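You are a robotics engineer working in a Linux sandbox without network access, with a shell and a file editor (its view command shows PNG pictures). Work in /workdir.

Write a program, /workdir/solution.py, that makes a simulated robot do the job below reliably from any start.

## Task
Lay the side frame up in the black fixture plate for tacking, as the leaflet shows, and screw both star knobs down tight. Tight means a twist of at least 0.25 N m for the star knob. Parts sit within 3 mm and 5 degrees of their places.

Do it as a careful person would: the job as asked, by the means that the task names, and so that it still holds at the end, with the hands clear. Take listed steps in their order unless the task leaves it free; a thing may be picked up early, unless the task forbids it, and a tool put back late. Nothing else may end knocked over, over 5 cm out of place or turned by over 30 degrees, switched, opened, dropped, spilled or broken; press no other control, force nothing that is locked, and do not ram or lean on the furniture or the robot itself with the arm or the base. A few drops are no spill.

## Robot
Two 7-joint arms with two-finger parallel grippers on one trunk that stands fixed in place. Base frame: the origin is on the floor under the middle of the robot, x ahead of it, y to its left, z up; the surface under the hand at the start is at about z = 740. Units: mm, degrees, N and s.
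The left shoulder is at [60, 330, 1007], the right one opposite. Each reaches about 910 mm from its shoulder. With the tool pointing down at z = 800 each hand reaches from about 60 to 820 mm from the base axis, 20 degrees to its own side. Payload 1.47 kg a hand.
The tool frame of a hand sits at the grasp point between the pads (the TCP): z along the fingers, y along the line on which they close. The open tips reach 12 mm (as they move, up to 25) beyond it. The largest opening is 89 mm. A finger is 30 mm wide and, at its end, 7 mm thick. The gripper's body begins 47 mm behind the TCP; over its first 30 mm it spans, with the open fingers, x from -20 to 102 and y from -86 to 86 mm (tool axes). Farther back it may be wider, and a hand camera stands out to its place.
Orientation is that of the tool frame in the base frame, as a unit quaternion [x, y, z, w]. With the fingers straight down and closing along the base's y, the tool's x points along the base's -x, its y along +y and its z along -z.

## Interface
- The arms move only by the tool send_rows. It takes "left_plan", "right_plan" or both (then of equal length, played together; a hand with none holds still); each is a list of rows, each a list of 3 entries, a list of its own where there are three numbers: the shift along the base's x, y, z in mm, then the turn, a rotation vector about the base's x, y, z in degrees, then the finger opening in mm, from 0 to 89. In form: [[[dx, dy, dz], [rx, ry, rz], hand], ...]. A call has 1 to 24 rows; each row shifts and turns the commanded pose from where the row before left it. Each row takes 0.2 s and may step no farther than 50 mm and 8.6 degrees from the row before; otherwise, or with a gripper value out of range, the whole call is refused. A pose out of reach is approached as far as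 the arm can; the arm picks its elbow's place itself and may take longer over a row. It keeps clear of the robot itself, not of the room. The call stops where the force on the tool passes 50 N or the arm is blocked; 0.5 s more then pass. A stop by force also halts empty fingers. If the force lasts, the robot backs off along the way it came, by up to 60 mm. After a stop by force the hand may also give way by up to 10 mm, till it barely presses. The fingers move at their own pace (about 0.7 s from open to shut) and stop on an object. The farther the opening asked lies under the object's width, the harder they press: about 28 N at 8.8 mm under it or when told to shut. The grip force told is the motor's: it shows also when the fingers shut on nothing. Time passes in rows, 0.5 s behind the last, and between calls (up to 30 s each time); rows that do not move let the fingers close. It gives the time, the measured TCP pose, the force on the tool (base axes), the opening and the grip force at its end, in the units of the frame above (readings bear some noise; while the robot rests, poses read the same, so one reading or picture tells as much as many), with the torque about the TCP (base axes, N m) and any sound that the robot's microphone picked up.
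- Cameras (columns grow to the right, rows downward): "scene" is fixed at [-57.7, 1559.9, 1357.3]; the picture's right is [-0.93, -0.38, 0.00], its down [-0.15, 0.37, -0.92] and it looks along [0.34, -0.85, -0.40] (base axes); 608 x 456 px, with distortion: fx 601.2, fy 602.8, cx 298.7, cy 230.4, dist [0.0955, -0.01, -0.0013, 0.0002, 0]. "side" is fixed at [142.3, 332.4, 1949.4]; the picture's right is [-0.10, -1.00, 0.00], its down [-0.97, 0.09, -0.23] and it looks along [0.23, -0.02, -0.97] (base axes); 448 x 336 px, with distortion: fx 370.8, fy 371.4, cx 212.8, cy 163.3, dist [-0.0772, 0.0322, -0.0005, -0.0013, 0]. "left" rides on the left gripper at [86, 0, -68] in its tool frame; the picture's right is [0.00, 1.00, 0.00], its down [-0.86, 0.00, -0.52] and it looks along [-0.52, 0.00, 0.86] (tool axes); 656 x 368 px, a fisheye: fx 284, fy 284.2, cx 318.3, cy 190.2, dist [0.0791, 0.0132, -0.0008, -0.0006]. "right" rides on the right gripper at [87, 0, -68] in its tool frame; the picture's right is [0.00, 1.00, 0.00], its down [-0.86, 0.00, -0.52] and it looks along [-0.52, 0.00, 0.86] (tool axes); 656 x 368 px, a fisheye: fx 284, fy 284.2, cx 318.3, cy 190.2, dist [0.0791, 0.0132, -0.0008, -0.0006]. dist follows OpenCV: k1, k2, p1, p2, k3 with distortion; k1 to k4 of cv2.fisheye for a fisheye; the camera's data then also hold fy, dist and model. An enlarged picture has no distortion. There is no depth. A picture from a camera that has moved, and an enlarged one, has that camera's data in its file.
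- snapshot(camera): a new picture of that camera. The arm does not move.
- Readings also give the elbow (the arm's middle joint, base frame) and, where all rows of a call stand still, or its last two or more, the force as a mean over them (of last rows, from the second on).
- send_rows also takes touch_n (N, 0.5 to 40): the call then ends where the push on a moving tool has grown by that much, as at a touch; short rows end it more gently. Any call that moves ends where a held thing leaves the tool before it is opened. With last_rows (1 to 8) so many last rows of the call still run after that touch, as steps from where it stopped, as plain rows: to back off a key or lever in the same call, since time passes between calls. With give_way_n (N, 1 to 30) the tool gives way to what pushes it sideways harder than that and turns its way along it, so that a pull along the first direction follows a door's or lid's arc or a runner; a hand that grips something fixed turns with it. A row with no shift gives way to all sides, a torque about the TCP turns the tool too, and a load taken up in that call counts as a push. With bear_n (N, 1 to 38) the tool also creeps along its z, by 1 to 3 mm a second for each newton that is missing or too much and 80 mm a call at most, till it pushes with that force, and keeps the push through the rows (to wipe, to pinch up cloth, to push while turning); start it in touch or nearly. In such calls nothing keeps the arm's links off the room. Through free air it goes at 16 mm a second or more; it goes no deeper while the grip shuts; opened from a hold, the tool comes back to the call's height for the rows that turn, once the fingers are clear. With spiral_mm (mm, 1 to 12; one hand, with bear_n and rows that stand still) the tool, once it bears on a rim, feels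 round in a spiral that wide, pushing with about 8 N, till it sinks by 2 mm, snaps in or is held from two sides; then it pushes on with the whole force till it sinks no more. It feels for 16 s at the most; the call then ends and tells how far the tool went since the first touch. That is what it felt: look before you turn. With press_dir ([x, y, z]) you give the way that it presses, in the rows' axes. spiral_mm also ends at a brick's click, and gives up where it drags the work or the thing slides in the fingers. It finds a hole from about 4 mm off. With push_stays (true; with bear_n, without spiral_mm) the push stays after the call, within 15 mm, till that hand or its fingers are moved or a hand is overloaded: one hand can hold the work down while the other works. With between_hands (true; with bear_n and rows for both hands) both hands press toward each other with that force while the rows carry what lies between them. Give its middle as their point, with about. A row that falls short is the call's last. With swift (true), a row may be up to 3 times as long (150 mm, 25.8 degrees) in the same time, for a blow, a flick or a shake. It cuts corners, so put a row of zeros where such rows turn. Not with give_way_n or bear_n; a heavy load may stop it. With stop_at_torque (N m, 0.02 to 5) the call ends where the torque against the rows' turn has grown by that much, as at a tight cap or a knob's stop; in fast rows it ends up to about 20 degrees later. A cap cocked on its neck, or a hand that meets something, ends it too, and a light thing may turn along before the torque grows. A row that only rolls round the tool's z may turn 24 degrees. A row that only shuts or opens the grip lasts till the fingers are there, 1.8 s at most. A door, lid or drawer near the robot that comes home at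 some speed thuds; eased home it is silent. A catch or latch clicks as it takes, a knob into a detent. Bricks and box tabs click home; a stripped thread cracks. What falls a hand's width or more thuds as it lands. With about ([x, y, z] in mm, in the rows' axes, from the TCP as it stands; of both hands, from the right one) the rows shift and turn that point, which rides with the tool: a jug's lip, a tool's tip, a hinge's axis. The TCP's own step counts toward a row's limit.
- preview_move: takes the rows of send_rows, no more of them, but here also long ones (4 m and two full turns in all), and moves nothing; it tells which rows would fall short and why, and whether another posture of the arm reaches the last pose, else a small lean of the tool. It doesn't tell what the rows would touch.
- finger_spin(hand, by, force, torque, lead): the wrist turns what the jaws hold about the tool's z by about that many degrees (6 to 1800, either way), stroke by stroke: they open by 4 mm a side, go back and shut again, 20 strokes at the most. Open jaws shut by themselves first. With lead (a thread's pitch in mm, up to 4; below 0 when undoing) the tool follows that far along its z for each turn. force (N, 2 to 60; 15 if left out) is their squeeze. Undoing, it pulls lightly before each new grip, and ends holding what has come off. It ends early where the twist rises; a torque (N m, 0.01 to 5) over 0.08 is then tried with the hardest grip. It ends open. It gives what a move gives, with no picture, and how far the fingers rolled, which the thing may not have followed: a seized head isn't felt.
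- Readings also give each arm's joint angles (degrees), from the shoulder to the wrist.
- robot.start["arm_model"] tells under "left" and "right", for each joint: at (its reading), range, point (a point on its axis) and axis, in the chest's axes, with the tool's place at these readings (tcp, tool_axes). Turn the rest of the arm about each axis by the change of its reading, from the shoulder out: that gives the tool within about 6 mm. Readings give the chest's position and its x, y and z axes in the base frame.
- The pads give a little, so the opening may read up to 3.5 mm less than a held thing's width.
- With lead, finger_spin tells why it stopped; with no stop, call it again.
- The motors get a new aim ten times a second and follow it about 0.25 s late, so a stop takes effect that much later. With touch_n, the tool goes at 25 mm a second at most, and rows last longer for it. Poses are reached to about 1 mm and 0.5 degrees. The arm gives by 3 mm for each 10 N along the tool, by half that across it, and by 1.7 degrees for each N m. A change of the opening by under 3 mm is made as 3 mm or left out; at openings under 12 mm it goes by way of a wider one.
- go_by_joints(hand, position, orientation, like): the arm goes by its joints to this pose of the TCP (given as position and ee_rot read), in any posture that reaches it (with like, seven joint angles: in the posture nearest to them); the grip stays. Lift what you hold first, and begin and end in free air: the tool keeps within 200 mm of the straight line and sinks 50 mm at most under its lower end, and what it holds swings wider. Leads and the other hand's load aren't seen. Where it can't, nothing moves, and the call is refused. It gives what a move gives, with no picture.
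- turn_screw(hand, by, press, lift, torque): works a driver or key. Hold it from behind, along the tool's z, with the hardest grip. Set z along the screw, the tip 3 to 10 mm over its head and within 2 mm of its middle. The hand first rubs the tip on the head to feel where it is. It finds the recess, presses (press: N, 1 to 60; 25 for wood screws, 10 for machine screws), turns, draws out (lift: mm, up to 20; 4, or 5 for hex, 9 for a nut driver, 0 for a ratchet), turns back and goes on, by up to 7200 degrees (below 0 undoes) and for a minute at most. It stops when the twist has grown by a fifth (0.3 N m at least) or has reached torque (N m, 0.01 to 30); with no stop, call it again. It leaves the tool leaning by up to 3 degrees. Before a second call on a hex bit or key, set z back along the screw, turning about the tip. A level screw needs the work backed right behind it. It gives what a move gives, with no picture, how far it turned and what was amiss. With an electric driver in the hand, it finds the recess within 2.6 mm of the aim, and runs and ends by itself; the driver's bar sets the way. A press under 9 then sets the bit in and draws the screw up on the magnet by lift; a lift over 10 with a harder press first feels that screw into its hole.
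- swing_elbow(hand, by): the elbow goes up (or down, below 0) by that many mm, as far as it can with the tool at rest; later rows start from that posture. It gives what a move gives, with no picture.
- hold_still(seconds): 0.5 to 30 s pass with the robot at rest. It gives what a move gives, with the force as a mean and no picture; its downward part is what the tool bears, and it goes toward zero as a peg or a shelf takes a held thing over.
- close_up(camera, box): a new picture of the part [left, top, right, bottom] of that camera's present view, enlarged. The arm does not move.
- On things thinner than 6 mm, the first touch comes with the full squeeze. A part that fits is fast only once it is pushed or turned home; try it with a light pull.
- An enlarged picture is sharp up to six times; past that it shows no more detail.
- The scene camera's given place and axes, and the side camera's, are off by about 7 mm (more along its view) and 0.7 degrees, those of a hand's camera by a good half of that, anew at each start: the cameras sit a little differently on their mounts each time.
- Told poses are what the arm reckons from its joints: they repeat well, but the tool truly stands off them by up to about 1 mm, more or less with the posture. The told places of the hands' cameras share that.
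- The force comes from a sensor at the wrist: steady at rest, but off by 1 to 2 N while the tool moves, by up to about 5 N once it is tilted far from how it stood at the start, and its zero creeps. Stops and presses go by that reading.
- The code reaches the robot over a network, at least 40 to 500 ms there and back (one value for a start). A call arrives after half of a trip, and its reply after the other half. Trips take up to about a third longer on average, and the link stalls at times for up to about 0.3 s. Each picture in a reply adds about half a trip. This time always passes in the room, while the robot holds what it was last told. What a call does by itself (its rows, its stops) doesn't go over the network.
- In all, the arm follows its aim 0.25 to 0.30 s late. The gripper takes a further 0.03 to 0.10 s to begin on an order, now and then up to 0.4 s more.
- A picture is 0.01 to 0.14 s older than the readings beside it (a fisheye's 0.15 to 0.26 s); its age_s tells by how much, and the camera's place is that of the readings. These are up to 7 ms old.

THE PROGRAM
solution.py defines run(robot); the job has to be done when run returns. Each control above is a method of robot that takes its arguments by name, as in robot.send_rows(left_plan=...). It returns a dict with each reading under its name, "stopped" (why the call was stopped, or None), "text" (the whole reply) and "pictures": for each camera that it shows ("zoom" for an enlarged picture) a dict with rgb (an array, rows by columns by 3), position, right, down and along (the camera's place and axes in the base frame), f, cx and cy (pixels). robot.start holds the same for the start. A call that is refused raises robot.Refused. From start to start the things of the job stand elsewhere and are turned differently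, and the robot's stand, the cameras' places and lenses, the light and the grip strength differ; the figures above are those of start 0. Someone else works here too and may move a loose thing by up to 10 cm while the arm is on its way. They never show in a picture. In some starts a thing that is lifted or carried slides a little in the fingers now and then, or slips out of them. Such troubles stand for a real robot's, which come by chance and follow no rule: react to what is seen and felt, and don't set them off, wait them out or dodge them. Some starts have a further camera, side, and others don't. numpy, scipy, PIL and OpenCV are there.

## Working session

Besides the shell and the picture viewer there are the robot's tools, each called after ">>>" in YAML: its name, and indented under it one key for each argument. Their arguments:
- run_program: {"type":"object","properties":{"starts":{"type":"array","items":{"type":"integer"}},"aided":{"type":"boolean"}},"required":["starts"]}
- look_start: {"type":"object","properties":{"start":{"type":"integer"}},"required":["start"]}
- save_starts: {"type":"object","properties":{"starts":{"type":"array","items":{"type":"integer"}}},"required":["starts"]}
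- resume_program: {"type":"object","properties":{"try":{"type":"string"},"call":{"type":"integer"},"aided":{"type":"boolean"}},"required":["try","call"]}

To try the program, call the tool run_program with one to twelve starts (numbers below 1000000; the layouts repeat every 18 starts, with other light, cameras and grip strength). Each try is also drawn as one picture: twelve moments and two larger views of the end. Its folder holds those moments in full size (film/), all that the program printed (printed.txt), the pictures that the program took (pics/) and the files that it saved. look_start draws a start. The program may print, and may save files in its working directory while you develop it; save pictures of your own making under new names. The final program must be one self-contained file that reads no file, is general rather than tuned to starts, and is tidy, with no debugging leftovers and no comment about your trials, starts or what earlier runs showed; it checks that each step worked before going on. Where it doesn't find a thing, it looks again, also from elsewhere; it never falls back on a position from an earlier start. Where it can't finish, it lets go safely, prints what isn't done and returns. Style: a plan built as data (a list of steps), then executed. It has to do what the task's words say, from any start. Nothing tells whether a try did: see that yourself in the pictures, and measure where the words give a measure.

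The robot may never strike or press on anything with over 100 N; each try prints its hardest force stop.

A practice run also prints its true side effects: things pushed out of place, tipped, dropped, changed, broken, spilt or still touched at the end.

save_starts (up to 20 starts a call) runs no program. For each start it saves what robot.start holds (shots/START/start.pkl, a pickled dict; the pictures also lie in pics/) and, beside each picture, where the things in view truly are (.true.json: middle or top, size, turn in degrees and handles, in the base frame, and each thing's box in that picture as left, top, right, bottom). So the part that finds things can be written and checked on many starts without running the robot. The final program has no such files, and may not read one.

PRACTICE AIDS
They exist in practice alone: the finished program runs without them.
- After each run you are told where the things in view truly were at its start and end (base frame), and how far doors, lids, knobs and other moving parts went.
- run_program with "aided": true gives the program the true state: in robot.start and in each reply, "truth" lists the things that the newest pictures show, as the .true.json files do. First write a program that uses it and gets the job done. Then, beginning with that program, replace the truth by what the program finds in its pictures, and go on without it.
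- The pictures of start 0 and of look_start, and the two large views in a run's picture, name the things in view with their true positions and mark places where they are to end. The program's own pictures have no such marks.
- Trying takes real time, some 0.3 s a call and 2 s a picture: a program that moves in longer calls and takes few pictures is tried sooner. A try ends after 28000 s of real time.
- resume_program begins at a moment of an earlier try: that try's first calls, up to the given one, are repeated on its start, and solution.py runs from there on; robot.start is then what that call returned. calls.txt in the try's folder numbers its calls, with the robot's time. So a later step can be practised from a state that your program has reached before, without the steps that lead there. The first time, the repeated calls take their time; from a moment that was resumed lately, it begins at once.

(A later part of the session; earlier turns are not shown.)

```bash
cd /workdir && ls && wc -l src/*.py && diff -rq src tmp/src_v10; ls runs | tail -20
```

```text
build.sh
dev.py
ed.py
fv.py
last.py
lint.py
m0.py
m1.py
m2.py
m3.py
m4.py
mont.py
pics
pics.py
runs
seg.sh
shim.py
shots
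sm.sh
solution.py
src
start0
t1.py
t10.py
t11.py
t12.py
t13.py
t14.py
t15.py
t16.py
t17.py
t18.py
t19.py
t2.py
t20.py
t21.py
t22.py
t23.py
t24.py
t25.py
t26.py
t27.py
t28.py
t29.py
t3.py
t30.py
t31.py
t32.py
t33.py
t34.py
t35.py
t36.py
t37.py
t38.py
t39.py
t4.py
t40.py
t41.py
t42.py
t43.py
t44.py
t45.py
t46.py
t47.py
t48.py
t5.py
t50.py
t51.py
t52.py
t53.py
t54.py
t55.py
t56.py
t57.py
t58.py
t59.py
t6.py
t7.py
t8.py
t9.py
tmp
tr.py
tr.sh
tv.py
x1.py
x2.py
x3.py
x4.py
x5.py
x6.py
xlib.py
   120 src/a_geom.py
   168 src/b_parts.py
   294 src/c_view.py
    91 src/d_kin.py
   340 src/e_hand.py
    98 src/f_tipped.py
    85 src/g_bench.py
   245 src/h_plan.py
   529 src/i_job.py
   201 src/z_debug.py
  2171 total
Files src/a_geom.py and tmp/src_v10/a_geom.py differ
Files src/i_job.py and tmp/src_v10/i_job.py differ
Files src/z_debug.py and tmp/src_v10/z_debug.py differ
042_start133
042_start134
043_start135
043_start136
043_start137
043_start138
043_start139
043_start140
044_start141
044_start142
044_start143
044_start144
044_start145
045_start146
045_start147
045_start148
045_start149
045_start150
045_start151
046_start146
```

```bash
cd /workdir && cat src/i_job.py
```

```text
# ---------------------------------------------------------------- the job

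# Where the cameras look, in the plate's frame: x, y, yaw from the arm's bearing, tilt.
CALIBRATION = {
    "left": [(60, 130, 310, 0), (-60, 130, 220, 10), (0, 0, 180, 31), (-60, -130, 140, 10), (60, -130, 50, 0)],
    "right": [(50, -140, 310, 0), (-60, 0, 200, 25), (-60, -140, 140, 10), (0, -60, 50, 0)]}
# Points of the bench to look at, in the plate's frame; the right hand takes their mirror images.
SURVEY = [(-170, 150), (-120, 480), (140, 430)]
SECOND_SURVEY = [(120, 100), (-200, 0), (-200, 320), (0, 300), (-150, 620), (100, 620), (280, 330)]
# The sides from which a missing part is looked for: yaw from the arm's bearing, tilt.
FROM_AFAR = [(290, 20), (180, 31), (70, 20)]
FROM_NEAR = [(60, 0), (180, 31), (180, 0), (300, 0)]
# Where parts are set down: least and most distance from the shoulder, least distance from the bench's edges.
# The first zone is for tipped parts, which call for a tilted hand.
ZONES = [(340, 540, 80), (290, 640, 50), (270, 715, 20)]
# Where a pin is tried round its hole, one spot after the other; if it were rubbed about, it would swing in the fingers.
PROBES = [(0, 0), (2.4, 0), (-2.4, 0), (1.2, 2), (-1.2, -2), (1.2, -2), (-1.2, 2), (4.8, 0), (-4.8, 0)]
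PATIENCE = 5000  # seconds, after which no further search is begun


class Scout:
    """Finds things with the hand cameras, and keeps the list of them."""

    def __init__(self, robot):
        self.left, self.right = self.hands = [Hand(robot, "left"), Hand(robot, "right")]
        self.working = self.right
        self.bench = Bench(self.hands)
        self.plates = {}  # the plate's pose as each hand reckons it

    def use(self, hand):
        """Only one hand at a time is over the middle of the bench."""
        if self.working is not hand:
            self.working.park(self.bench.relief())
            self.working = hand
        return hand

    def look_down(self, hand, point, away, twist=180, tilt=31):
        yaw = hand.chain.polar(np.array(point))[0] + twist
        return self.use(hand).look_at(point, away, self.bench.relief(), yaw, tilt)

    def find_plate(self):
        """Looks for the plate till a view shows all three seats, so that one pose plainly stands out."""
        for x, y in ((500, 230), (550, 50), (500, 430), (400, 150)):
            views = [self.look_down(self.left, [x, y, BENCH], 460, 270)]
            peaks = candidates(views, PLATE, Chart([x - 300, y - 350], [x + 300, y + 350], 3))
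            if peaks and peaks[0][0] > 1.2 * max([0.4] + [score for score, _ in peaks[1:]]):
                return fit(views, PLATE.edges, peaks[0][1], [14, 14, 0, 0, 0, 3]), views
        raise Trouble("the fixture plate was not found")

    def find_leaflet(self, views, behind):
        """It stands behind the plate; its foot tells on which line, and the green beside it where on that line."""
        def green(pose):
            points = apply(pose @ SHEET, list(product(range(10, 80, 10), range(-210, 211, 5), [0])))
            return sum(look_up(view, view.clear * view.mask("green"), points).sum() for view in views)

        chart, sides = Chart(behind[:2] - [55, 550], behind[:2] + [230, 550], 3), list(FROM_AFAR)
        while not (peaks := candidates(views, LEAFLET, chart)):
            if not sides:
                raise Trouble("the leaflet was not found")
            views = views + [self.look_down(self.left, behind, 450, *sides.pop())]
        feet = [fit(views, LEAFLET.edges, pose, [10, 25, 0, 0, 0, 3]) for _, pose in peaks[:4]]
        foot = max(feet, key=lambda pose: support(views, LEAFLET.edges, pose)[0])
        return min((foot @ frame(y=y) for y in range(-200, 201, 4)), key=green)

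    def survey(self):
        """Finds the plate, calibrates both hand cameras on it and lists all that stands on the bench."""
        for hand in self.hands:
            hand.straighten(self.bench.relief())
        pose, first = self.find_plate()
        plate, leaflet, seen = Thing(PLATE, pose), Thing(LEAFLET, frame(170) @ pose), []
        self.bench.fixed += [plate, leaflet]  # till the leaflet is seen, the hands keep out from behind the plate
        for hand, views in ((self.left, first), (self.right, [])):
            views += [self.look_down(hand, apply(plate.pose, [x, y, 25]), 250, twist, tilt)
                      for x, y, twist, tilt in CALIBRATION[hand.side]]
            self.plates[hand], hand.mount = calibrate(views, plate.pose)
            if support(views, PLATE.edges, self.plates[hand])[0] < 0.5:
                raise Trouble(f"the {hand.side} camera's pictures of the plate do not agree")
            plate.pose = self.plates[self.left]
            seen += views + [self.look_down(hand, apply(plate.pose, [x, y * hand.chain.sense, 0]), 450)
                             for x, y in SURVEY]
        self.bench.map_outline(seen, plate.pose)
        leaflet.pose = self.find_leaflet(seen, leaflet.pose[:3, 3])
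        self.bench.fixed += self.bench.find(seen, RACK, 1)
        self.take_stock(seen)
        self.search(fallen=False)

    def loose(self, part):
        return [thing for thing in self.bench.loose if thing.shape is part.shape]

    def missing(self):
        """How many parts of each kind are not accounted for."""
        shapes = [thing.shape for thing in self.bench.fixed + self.bench.loose]
        counts = {part.shape: count - shapes.count(part.shape) for part, count in STOCK.items()}
        return {shape: count for shape, count in counts.items() if count}

    def strays(self):
        return [thing for thing in self.bench.loose if thing.tipped]

    def take_stock(self, views):
        """Lists the missing parts that these views show standing on the bench."""
        for shape, count in self.missing().items():
            self.bench.loose += self.bench.find(views, shape, count)

    def nearest_hand(self, point):
        return min(self.hands, key=lambda hand: abs(hand.chain.polar(point)[1] - 450) - 150 * (hand is self.working))

    def look_round(self, hand, point, away, sides):
        """Views of the point from several sides; the list of the things that stand there is brought up to date."""
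        views = []
        for twist, tilt in sides:
            with suppress(Trouble):
                views.append(self.look_down(hand, point, away, twist, tilt))
        if len(views) < 2:
            raise Trouble(f"the {hand.side} hand cannot look round there")
        self.bench.strike_off(views)
        self.take_stock(views)
        return views

    def identify(self, shape, spot):
        """Looks closely at something strange, and lists it if it is a thing of this shape."""
        views = self.look_round(self.nearest_hand(spot), spot, 230 + shape.radius, FROM_NEAR)
        thing = shape in self.missing() and self.bench.find_fallen(views, shape, spot)
        if thing:
            self.bench.loose.append(thing)

    def search(self, fallen=True):
        """Looks for the missing parts where they were last, and then all over the bench.

        It breaks off at a part that has fallen, since that may lie on the others.
        """
        bench, visited, strays = self.bench, [], self.strays()
        stops = [(self.nearest_hand(lead), np.r_[lead[:2], BENCH]) for lead in bench.leads[::-1]]
        stops += [(hand, apply(self.plates[self.left], [x, y * hand.chain.sense, 0]))
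                  for hand in sorted(self.hands, key=lambda hand: hand is not self.working)
                  for x, y in SECOND_SURVEY + SURVEY]
        for hand, point in stops:
            if not self.missing() or self.strays() != strays or self.working.time > PATIENCE:
                break
            with suppress(Trouble):
                views = self.look_round(hand, point, 370, FROM_AFAR)
                for shape in 2 * list(self.missing()) if fallen else ():
                    if shape in self.missing() and self.strays() == strays:
                        spot = bench.strange_spot(views, shape, point, [at for seen, at in visited if seen is shape])
                        if spot is not None:
                            visited.append((shape, spot))
                            self.identify(shape, spot)
        if not self.missing() or self.strays() == strays:
            bench.leads.clear()

    def refit(self, view, thing, shift, weight=1.0):
        """Corrects the thing's pose by this view; it has this weight where it agrees with the last one."""
        pose = confirm(view, thing, shift)
        if pose is None:
            self.bench.forget(thing)
            self.bench.refuted.append(thing)
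            raise Lost(f"the {thing.shape.name} is no longer where it was", thing.pose)
        thing.pose = between(thing.pose, pose, weight) if apart(thing.pose, pose) < 3.5 else pose

    def inspect(self, move):
        """Looks at a thing and its neighbours from above before reaching for it."""
        thing, shape = move.thing, move.thing.shape
        view = self.use(move.hand).look_at(apply(thing.pose, [0, 0, shape.level]), 200 + 0.55 * shape.radius,
                                           self.bench.relief(), heading(thing.pose @ move.reach))
        self.refit(view, thing, 5)
        if thing.set_aside and shape.holes and not shows_holes([view], shape, thing.pose):
            self.bench.lose(thing)
            raise Trouble(f"the {shape.name} lies on its side")
        if self.bench.strike_off([view]):
            raise Trouble(f"something near the {shape.name} has been moved")

    def sight(self, hand, shape, seat):
        """The pose of the part that lies on or about this seat, or None."""
        for (turn, tilt), spread in zip(((0, 20), (90, 5), (-90, 5)), (4, 8, 12)):
            view = hand.look_at(apply(seat, [0, 0, shape.level]), 190 + 0.55 * shape.radius, self.bench.relief(),
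                                heading(hand.pose) + turn, tilt)
            pose = fit([view], shape.edges, seat, leeway(shape, spread))
            if support([view], shape.edges, pose)[0] > 0.42:
                return pose
        return None


class Planner(Scout):
    """Chooses what to take next, with which hand and how."""

    def move_to(self, thing, seats_for, step=None):
        relief = self.bench.relief(without=[thing])
        moves = [best_move(hand, thing, seats_for(hand), relief, step) for hand in self.hands]
        return cheapest(move and replace(move, cost=move.cost + 8 * (move.hand is self.right)) for move in moves)

    def direct_move(self, step, thing):
        if thing.tipped or thing.shape is not step.part.shape:
            return None
        return self.move_to(thing, lambda hand: alike(thing.shape, self.plates[hand] @ step.place), step)

    def built(self, steps):
        return [Thing(step.part.shape, self.plates[self.left] @ step.place) for step in steps]

    def free_seats(self, hand, thing):
        """Free places on the bench where this hand can take the thing with ease, the nearest first."""
        part, relief = HANDLING[thing.shape], self.bench.relief([thing] if thing.tipped else [], self.built(PLAN))
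        points, grip = cloud(part.shape.solids) + [0, 0, 16], part.grips[0][1]
        spots = [frame(x, y, BENCH) for x, y in product(range(200, 860, 25), range(-500, 950, 25))]
        spots = sorted((spot for spot in spots if relief.lift(apply(spot, [[0, 0, 16]])) < 0),
                       key=lambda spot: apart(spot, thing.pose))
        for near, far, margin in ZONES[not thing.tipped:]:
            seats = (spot @ frame(yaw=yaw) for spot in spots if near < hand.chain.polar(spot[:3, 3])[1] < far
                     for yaw in range(0, 360, 15 if part is RAILS else 30))
            seats = list(islice((
                seat for seat in seats if relief.lift(apply(seat, points)) < 0
                and all(within(self.bench.outline, corner) > margin for corner in apply(seat, part.shape.corners))
                and finger_room(part, seat @ grip, relief)[0] == 0 and can_work_at(hand, seat @ grip, relief)), 200))
            if len(seats) > 10:
                break
        return seats

    def aside_move(self, thing):
        """Sets a thing down where the left hand takes it with ease; a tipped one is first turned upright."""
        seats = lru_cache(lambda hand: self.free_seats(hand, thing))
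        move = self.move_to(thing, lambda hand: seats(hand if thing.tipped else self.left))
        return cost_of(move) > DRAG and self.drag_move(thing) or move and replace(move, cost=move.cost + DETOUR)

    def drag_move(self, thing):
        """Slides a thing that the fingers cannot get round to where they can; a standing pin would topple.

        A tipped thing is slid even if no place is better, since it may come to rest in another way.
        """
        def rated(move):
            ease = self.ease(replace(thing, pose=move.seat), [thing])
            return replace(move, cost=move.cost + (min(ease, DRAG) if thing.tipped else ease))

        if thing.shape is PIN and lean(thing.pose) < 30:
            return None
        moves = (move for hand in self.hands for move in drags(hand, thing, self.bench.relief(without=[thing])))
        move = cheapest(map(rated, islice(moves, 30)))
        return move if cost_of(move) < np.inf else None

    def ease(self, thing, without=(), adding=()):
        """The cost of taking the thing, if the bench were so changed."""
        relief = self.bench.relief([thing, *without], adding)
        return min(cost_of(next(picks(hand, thing, relief), None)) for hand in self.hands)

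    def hemmed_in_later(self, step):
        """A part that is easy to take now, but will not be once the frame stands beside it."""
        plate = apply(self.plates[self.left], PLATE.solids[0][:4])[:, :2]
        for thing in self.bench.loose:
            earlier = list(takewhile(lambda other: other.part.shape is not thing.shape, PLAN))
            near = max(within(plate, corner) for corner in apply(thing.pose, thing.shape.corners)) > -45
            if near and step in earlier and not thing.tipped:
                gone = [other for other in self.bench.loose if other.shape in {done.part.shape for done in earlier}]
                later = self.ease(thing, gone, self.built(earlier))
                if later > AWKWARD and self.ease(thing) < min(later - DETOUR, 2 * AWKWARD):
                    return thing
        return None

    def clearing_moves(self, thing):
        """Moves that set aside a neighbour of the thing, each with the cost of taking the thing afterwards."""
        for other in self.bench.loose:
            if 0 < apart(other.pose, thing.pose) < other.shape.radius + thing.shape.radius + 40:
                after = self.ease(thing, [other])
                move = after < self.ease(thing) - DETOUR and self.aside_move(other)
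                if move:
                    yield replace(move, cost=move.cost + after)

    def choose(self, step, things):
        """The move that takes one of the things to the step's place, or else prepares that."""
        move = cheapest(self.direct_move(step, thing) for thing in things)
        if cost_of(move) > AWKWARD:
            movable = [thing for thing in things if not thing.set_aside or not move and self.ease(thing) > AWKWARD]
            move = cheapest([move] + [self.aside_move(thing) for thing in movable])
        if cost_of(move) > AWKWARD + DETOUR:
            move = cheapest([move] + [other for thing in things for other in self.clearing_moves(thing)])
        return move

    def next_move(self, step):
        """What the frame would hem in comes first, then the step's own part."""
        hemmed_in = self.hemmed_in_later(step)
        return hemmed_in and self.aside_move(hemmed_in) or self.choose(step, self.loose(step.part))


class Job(Planner):
    """Carries the steps out."""

    def __init__(self, robot):
        super().__init__(robot)
        self.to_do = PLAN + LOOK_OVER
        self.placed = {}     # for each step the thing in its place, and the hand that put it there
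        self.home = set()    # the steps whose part was felt to be down, or tight
        self.undone = set()  # the steps that have been taken back

    def pick(self, move):
        hand, thing, relief = self.use(move.hand), move.thing, self.bench.relief()
        hand.snags.append(thing.pose @ move.reach)
        near = backed_off(thing.pose @ move.reach)
        rise = max(30, relief.lift(apply(near, hand_cloud(Hand.WIDE, move.opening))))
        hand.travel(raised(near, rise), relief)
        if not thing.tipped:
            self.refit(hand.look(), thing, 4, 0.5)
        goal = thing.pose @ move.reach
        hand.move(raised(backed_off(goal), rise))
        hand.set_fingers(move.opening)
        hand.feel([backed_off(goal), goal], 8)
        if hand.pose[2, 3] > goal[2, 3] + 3:
            if thing.tipped:
                self.bench.forget(thing)
            raise Lost(f"the fingers met something on their way to the {thing.shape.name}", goal)
        hand.settle(goal)
        self.bench.forget(thing)
        tare = hand.moment
        hand.grasp(move.part, goal, move.grip)
        if move.part is RAILS and move.step:
            hand.weigh(tare)

    def drag(self, move):
        """Slides the thing under the fingertips; where it has ended is then looked up anew."""
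        hand, start, relief = self.use(move.hand), move.thing.pose @ move.reach, self.bench.relief()
        hand.travel(raised(start, max(30, relief.lift(apply(start, hand_cloud(Hand.WIDE, move.opening))))), relief)
        hand.set_fingers(move.opening)
        hand.feel([raised(start, -15)], 3)
        self.bench.lose(move.thing)
        goal = move.seat @ inverse(move.thing.pose) @ hand.pose
        hand.send(hand.line(hand.pose, goal, 6), bear_n=6, press_dir=[0, 0, -1])
        hand.rise(self.bench.relief(adding=[move.thing, replace(move.thing, pose=move.seat)]))

    def put(self, hand, seat):
        """Brings the held part over its seat and feels it home."""
        part, height = hand.part, hand.part.entry
        hand.travel(hand.holding_at(raised(seat, height + part.slack + 22)), self.bench.relief())
        for shift in PROBES if part is PINS else 4 * PROBES[:1]:
            over = hand.holding_at(raised(seat @ frame(*shift), height + 10))
            hand.feel([over], 6)
            hand.settle(over)
            if hand.lower(seat) or part is KNOBS:
                return
            height = hand.height_over(seat)
            if part is TUBES:  # one end has caught on a rail
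                seat = seat @ frame(-1.5 * np.sign(hand.bearing_side() @ seat[:3, 0]))
            elif part is not PINS:
                hand.feel_round()
                if hand.lower(seat):
                    return
            hand.move(raised(hand.pose, 12), 10)
        hand.wary += min(part.shape.radius, 60)  # it may have swung in the fingers
        raise Trouble(f"the {part.shape.name} did not go home")

    def lay(self, hand, seat, release):
        """Sets the held part down on the bench."""
        shape = hand.part.shape
        hand.travel(hand.holding_at(raised(seat, hand.part.slack + 35)), self.bench.relief())
        hand.feel([hand.holding_at(raised(seat, -10))], 5, 3)
        if lean(seat) < 1:
            self.bench.loose.append(Thing(shape, seat, set_aside=True))
        else:
            self.bench.leads.append(seat[:3, 3])
        hand.release(release)
        hand.done()
        hand.feel(way_out(hand.pose), 10)
        hand.rise(self.bench.relief(adding=[Thing(shape, seat)]))

    def seat_of(self, step, hand):
        """Where the step's part is to end, as this hand reckons it."""
        return self.plates[hand] @ raised(step.place, -step.travel)

    def book(self, step, hand):
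        """Lists the step's part as being in its place."""
        self.bench.fixed.append(Thing(step.part.shape, self.seat_of(step, hand)))
        self.placed[step] = self.bench.fixed[-1], hand

    def let_go(self, move):
        """Leaves the held part in its place; a knob is first screwed down."""
        hand, step = move.hand, move.step
        self.book(step, hand)
        if step.travel:
            hand.screw_down((self.seat_of(step, hand) @ move.grip)[2, 3], step.travel)
        self.home.add(step)
        hand.release(move.release)
        hand.done()
        hand.rise(self.bench.relief())

    def deliver(self, move):
        """Takes the thing and brings it to its seat."""
        hand = move.hand
        self.pick(move)
        hand.rise(self.bench.relief())
        if not move.step:
            self.lay(hand, move.seat, move.release)
            return
        try:
            self.put(hand, move.seat)
        except Trouble:
            if apart(hand.pose, move.seat @ move.grip) < 12:  # this part or a lost one may have dropped into the place
                self.book(move.step, hand)
            raise
        self.let_go(move)

    def take_back(self, kinds, near):
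        """The move that takes one of the topmost parts off again, if that is of these kinds and not clamped."""
        knobs = [step.place for step in self.placed if step.part is KNOBS]
        steps = [step for step in PLAN if step in self.placed
                 and not any(step.part is RAILS or apart(step.place, knob) < 1 for knob in knobs)]
        steps = [step for step in steps if step.part is steps[-1].part and step.part in kinds]
        for step in sorted(steps, key=lambda step: apart(self.placed[step][0].pose, near)):
            thing, _ = self.placed[step]
            thing.tipped = True
            move = step not in self.undone and self.aside_move(thing)
            if move and move.part:
                del self.placed[step]
                self.undone.add(step)
                self.home.discard(step)
                self.to_do.insert(0, step)
                self.bench.lose(thing)
                self.bench.loose.append(thing)
                return move
            thing.tipped = False
        return None

    def rescue(self, step):
        """A move towards getting back what has fallen; the frame is taken apart as far as that needs."""
        plate, searching = self.plates[self.left], self.bench.leads or not self.loose(step.part)
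        if searching:
            self.search()
        strays = self.strays()
        if not strays:
            return searching and self.missing() and self.take_back((COLLARS, BARS), plate)
        move = self.choose(step, strays)
        is_sunk = np.all(abs(apply(inverse(plate) @ strays[0].pose, strays[0].shape.middle)) < [100, 160, 70])
        if cost_of(move) > 2 * DRAG and len(strays) == 1 and is_sunk:
            return self.take_back((COLLARS, BARS, GUSSETS, TUBES, RAILS), strays[0].pose) or move
        return move

    def fetch(self, step):
        """Makes one move towards having the step's part in its place."""
        move = self.rescue(step) or self.next_move(step)
        if move and not move.thing.tipped:
            self.inspect(move)
            move = self.choose(step, [move.thing]) if move.step else self.aside_move(move.thing)
        if not move:
            for thing in self.strays():
                self.bench.lose(thing)
            raise Trouble(f"no {step.part.shape.name} can be taken")
        if move.part:
            self.deliver(move)
        else:
            self.drag(move)

    def check(self, step):
        """Tells whether the part sits in its place; if it lies askew or was not felt home, it is set right."""
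        thing, hand = self.placed[step]
        if step.travel and step in self.home:  # the twist has told already
            return True
        shape, seat, move = thing.shape, self.seat_of(step, hand), None
        seen = self.sight(self.use(hand), shape, seat)
        if seen is not None:
            turned = abs(heading(inverse(seat) @ seen)) if shape.period > 60 else 0
            if step in self.home and apart(seen, seat) < 2.6 and turned < 3.5:
                return True
            thing.pose = raised(seen, step.travel / 2)
            moves = picks(hand, thing, self.bench.relief(without=[thing]), centred=bool(step.travel))
            move = len(hand.snags) < 5 and next(moves, None)
        self.home.discard(step)
        if not move:
            self.bench.forget(self.placed.pop(step)[0])
            raise Lost(f"the {shape.name} is not in its place", seat)
        self.pick(move)
        if not step.travel:
            seats = alike(shape, seat if shape.period else seen)
            seat = min(seats, key=lambda pose: distance(pose, hand.pose @ hand.held))
            hand.feel([hand.holding_at(seat)], 10, 1)
            hand.lower(seat)
        self.let_go(replace(move, step=step, release=move.opening))
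        return False

    def set_down(self, hand):
        """Lays what the hand holds on a free place of the bench."""
        part, grip, relief = hand.part, inverse(hand.held), self.bench.relief()
        _, _, rest = min(part.grips, key=lambda known: distance(known[1], grip))
        hand.rise(relief)
        for place in self.free_seats(hand, Thing(part.shape, hand.pose @ hand.held)):
            crowding, release = finger_room(part, raised(place @ rest @ grip, 6), relief)
            if crowding < DETOUR and can_work_at(hand, place @ rest @ grip, relief):
                self.lay(hand, place @ rest, release)
                return
        raise Trouble(f"there is no place to set the {part.shape.name} down")

    def free_hand(self):
        hand = self.working
        if hand.part:
            self.set_down(hand)
        elif hand.opening < hand.gap - 3:
            hand.release(min(hand.gap + 11, Hand.WIDE))
        hand.rise(self.bench.relief())

    def attempt(self, step):
        try:
            self.free_hand()
            if step not in self.placed:
                self.fetch(step)
            if step in self.placed and self.check(step):
                self.to_do.remove(step)
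        except Trouble as trouble:
            print(f"{step}: {trouble}")
            if isinstance(trouble, Lost):
                self.bench.leads.append(trouble.where)

    def carry_out(self):
        tries = Counter()
        while self.to_do:
            step = self.to_do[0]
            tries[step] += 1
            if tries[step] > 20:
                raise Trouble(f"too many tries at the {step}")
            self.attempt(step)

    def stand_clear(self):
        with suppress(Trouble):
            self.free_hand()
        with suppress(Trouble):
            self.working.park(self.bench.relief())


def run(robot):
    job = Job(robot)
    try:
        job.survey()
        job.carry_out()
    except Trouble as trouble:
        print(f"Stopped: {trouble}. Not done:", ", ".join(map(str, dict.fromkeys(job.to_do))))
    job.stand_clear()
```

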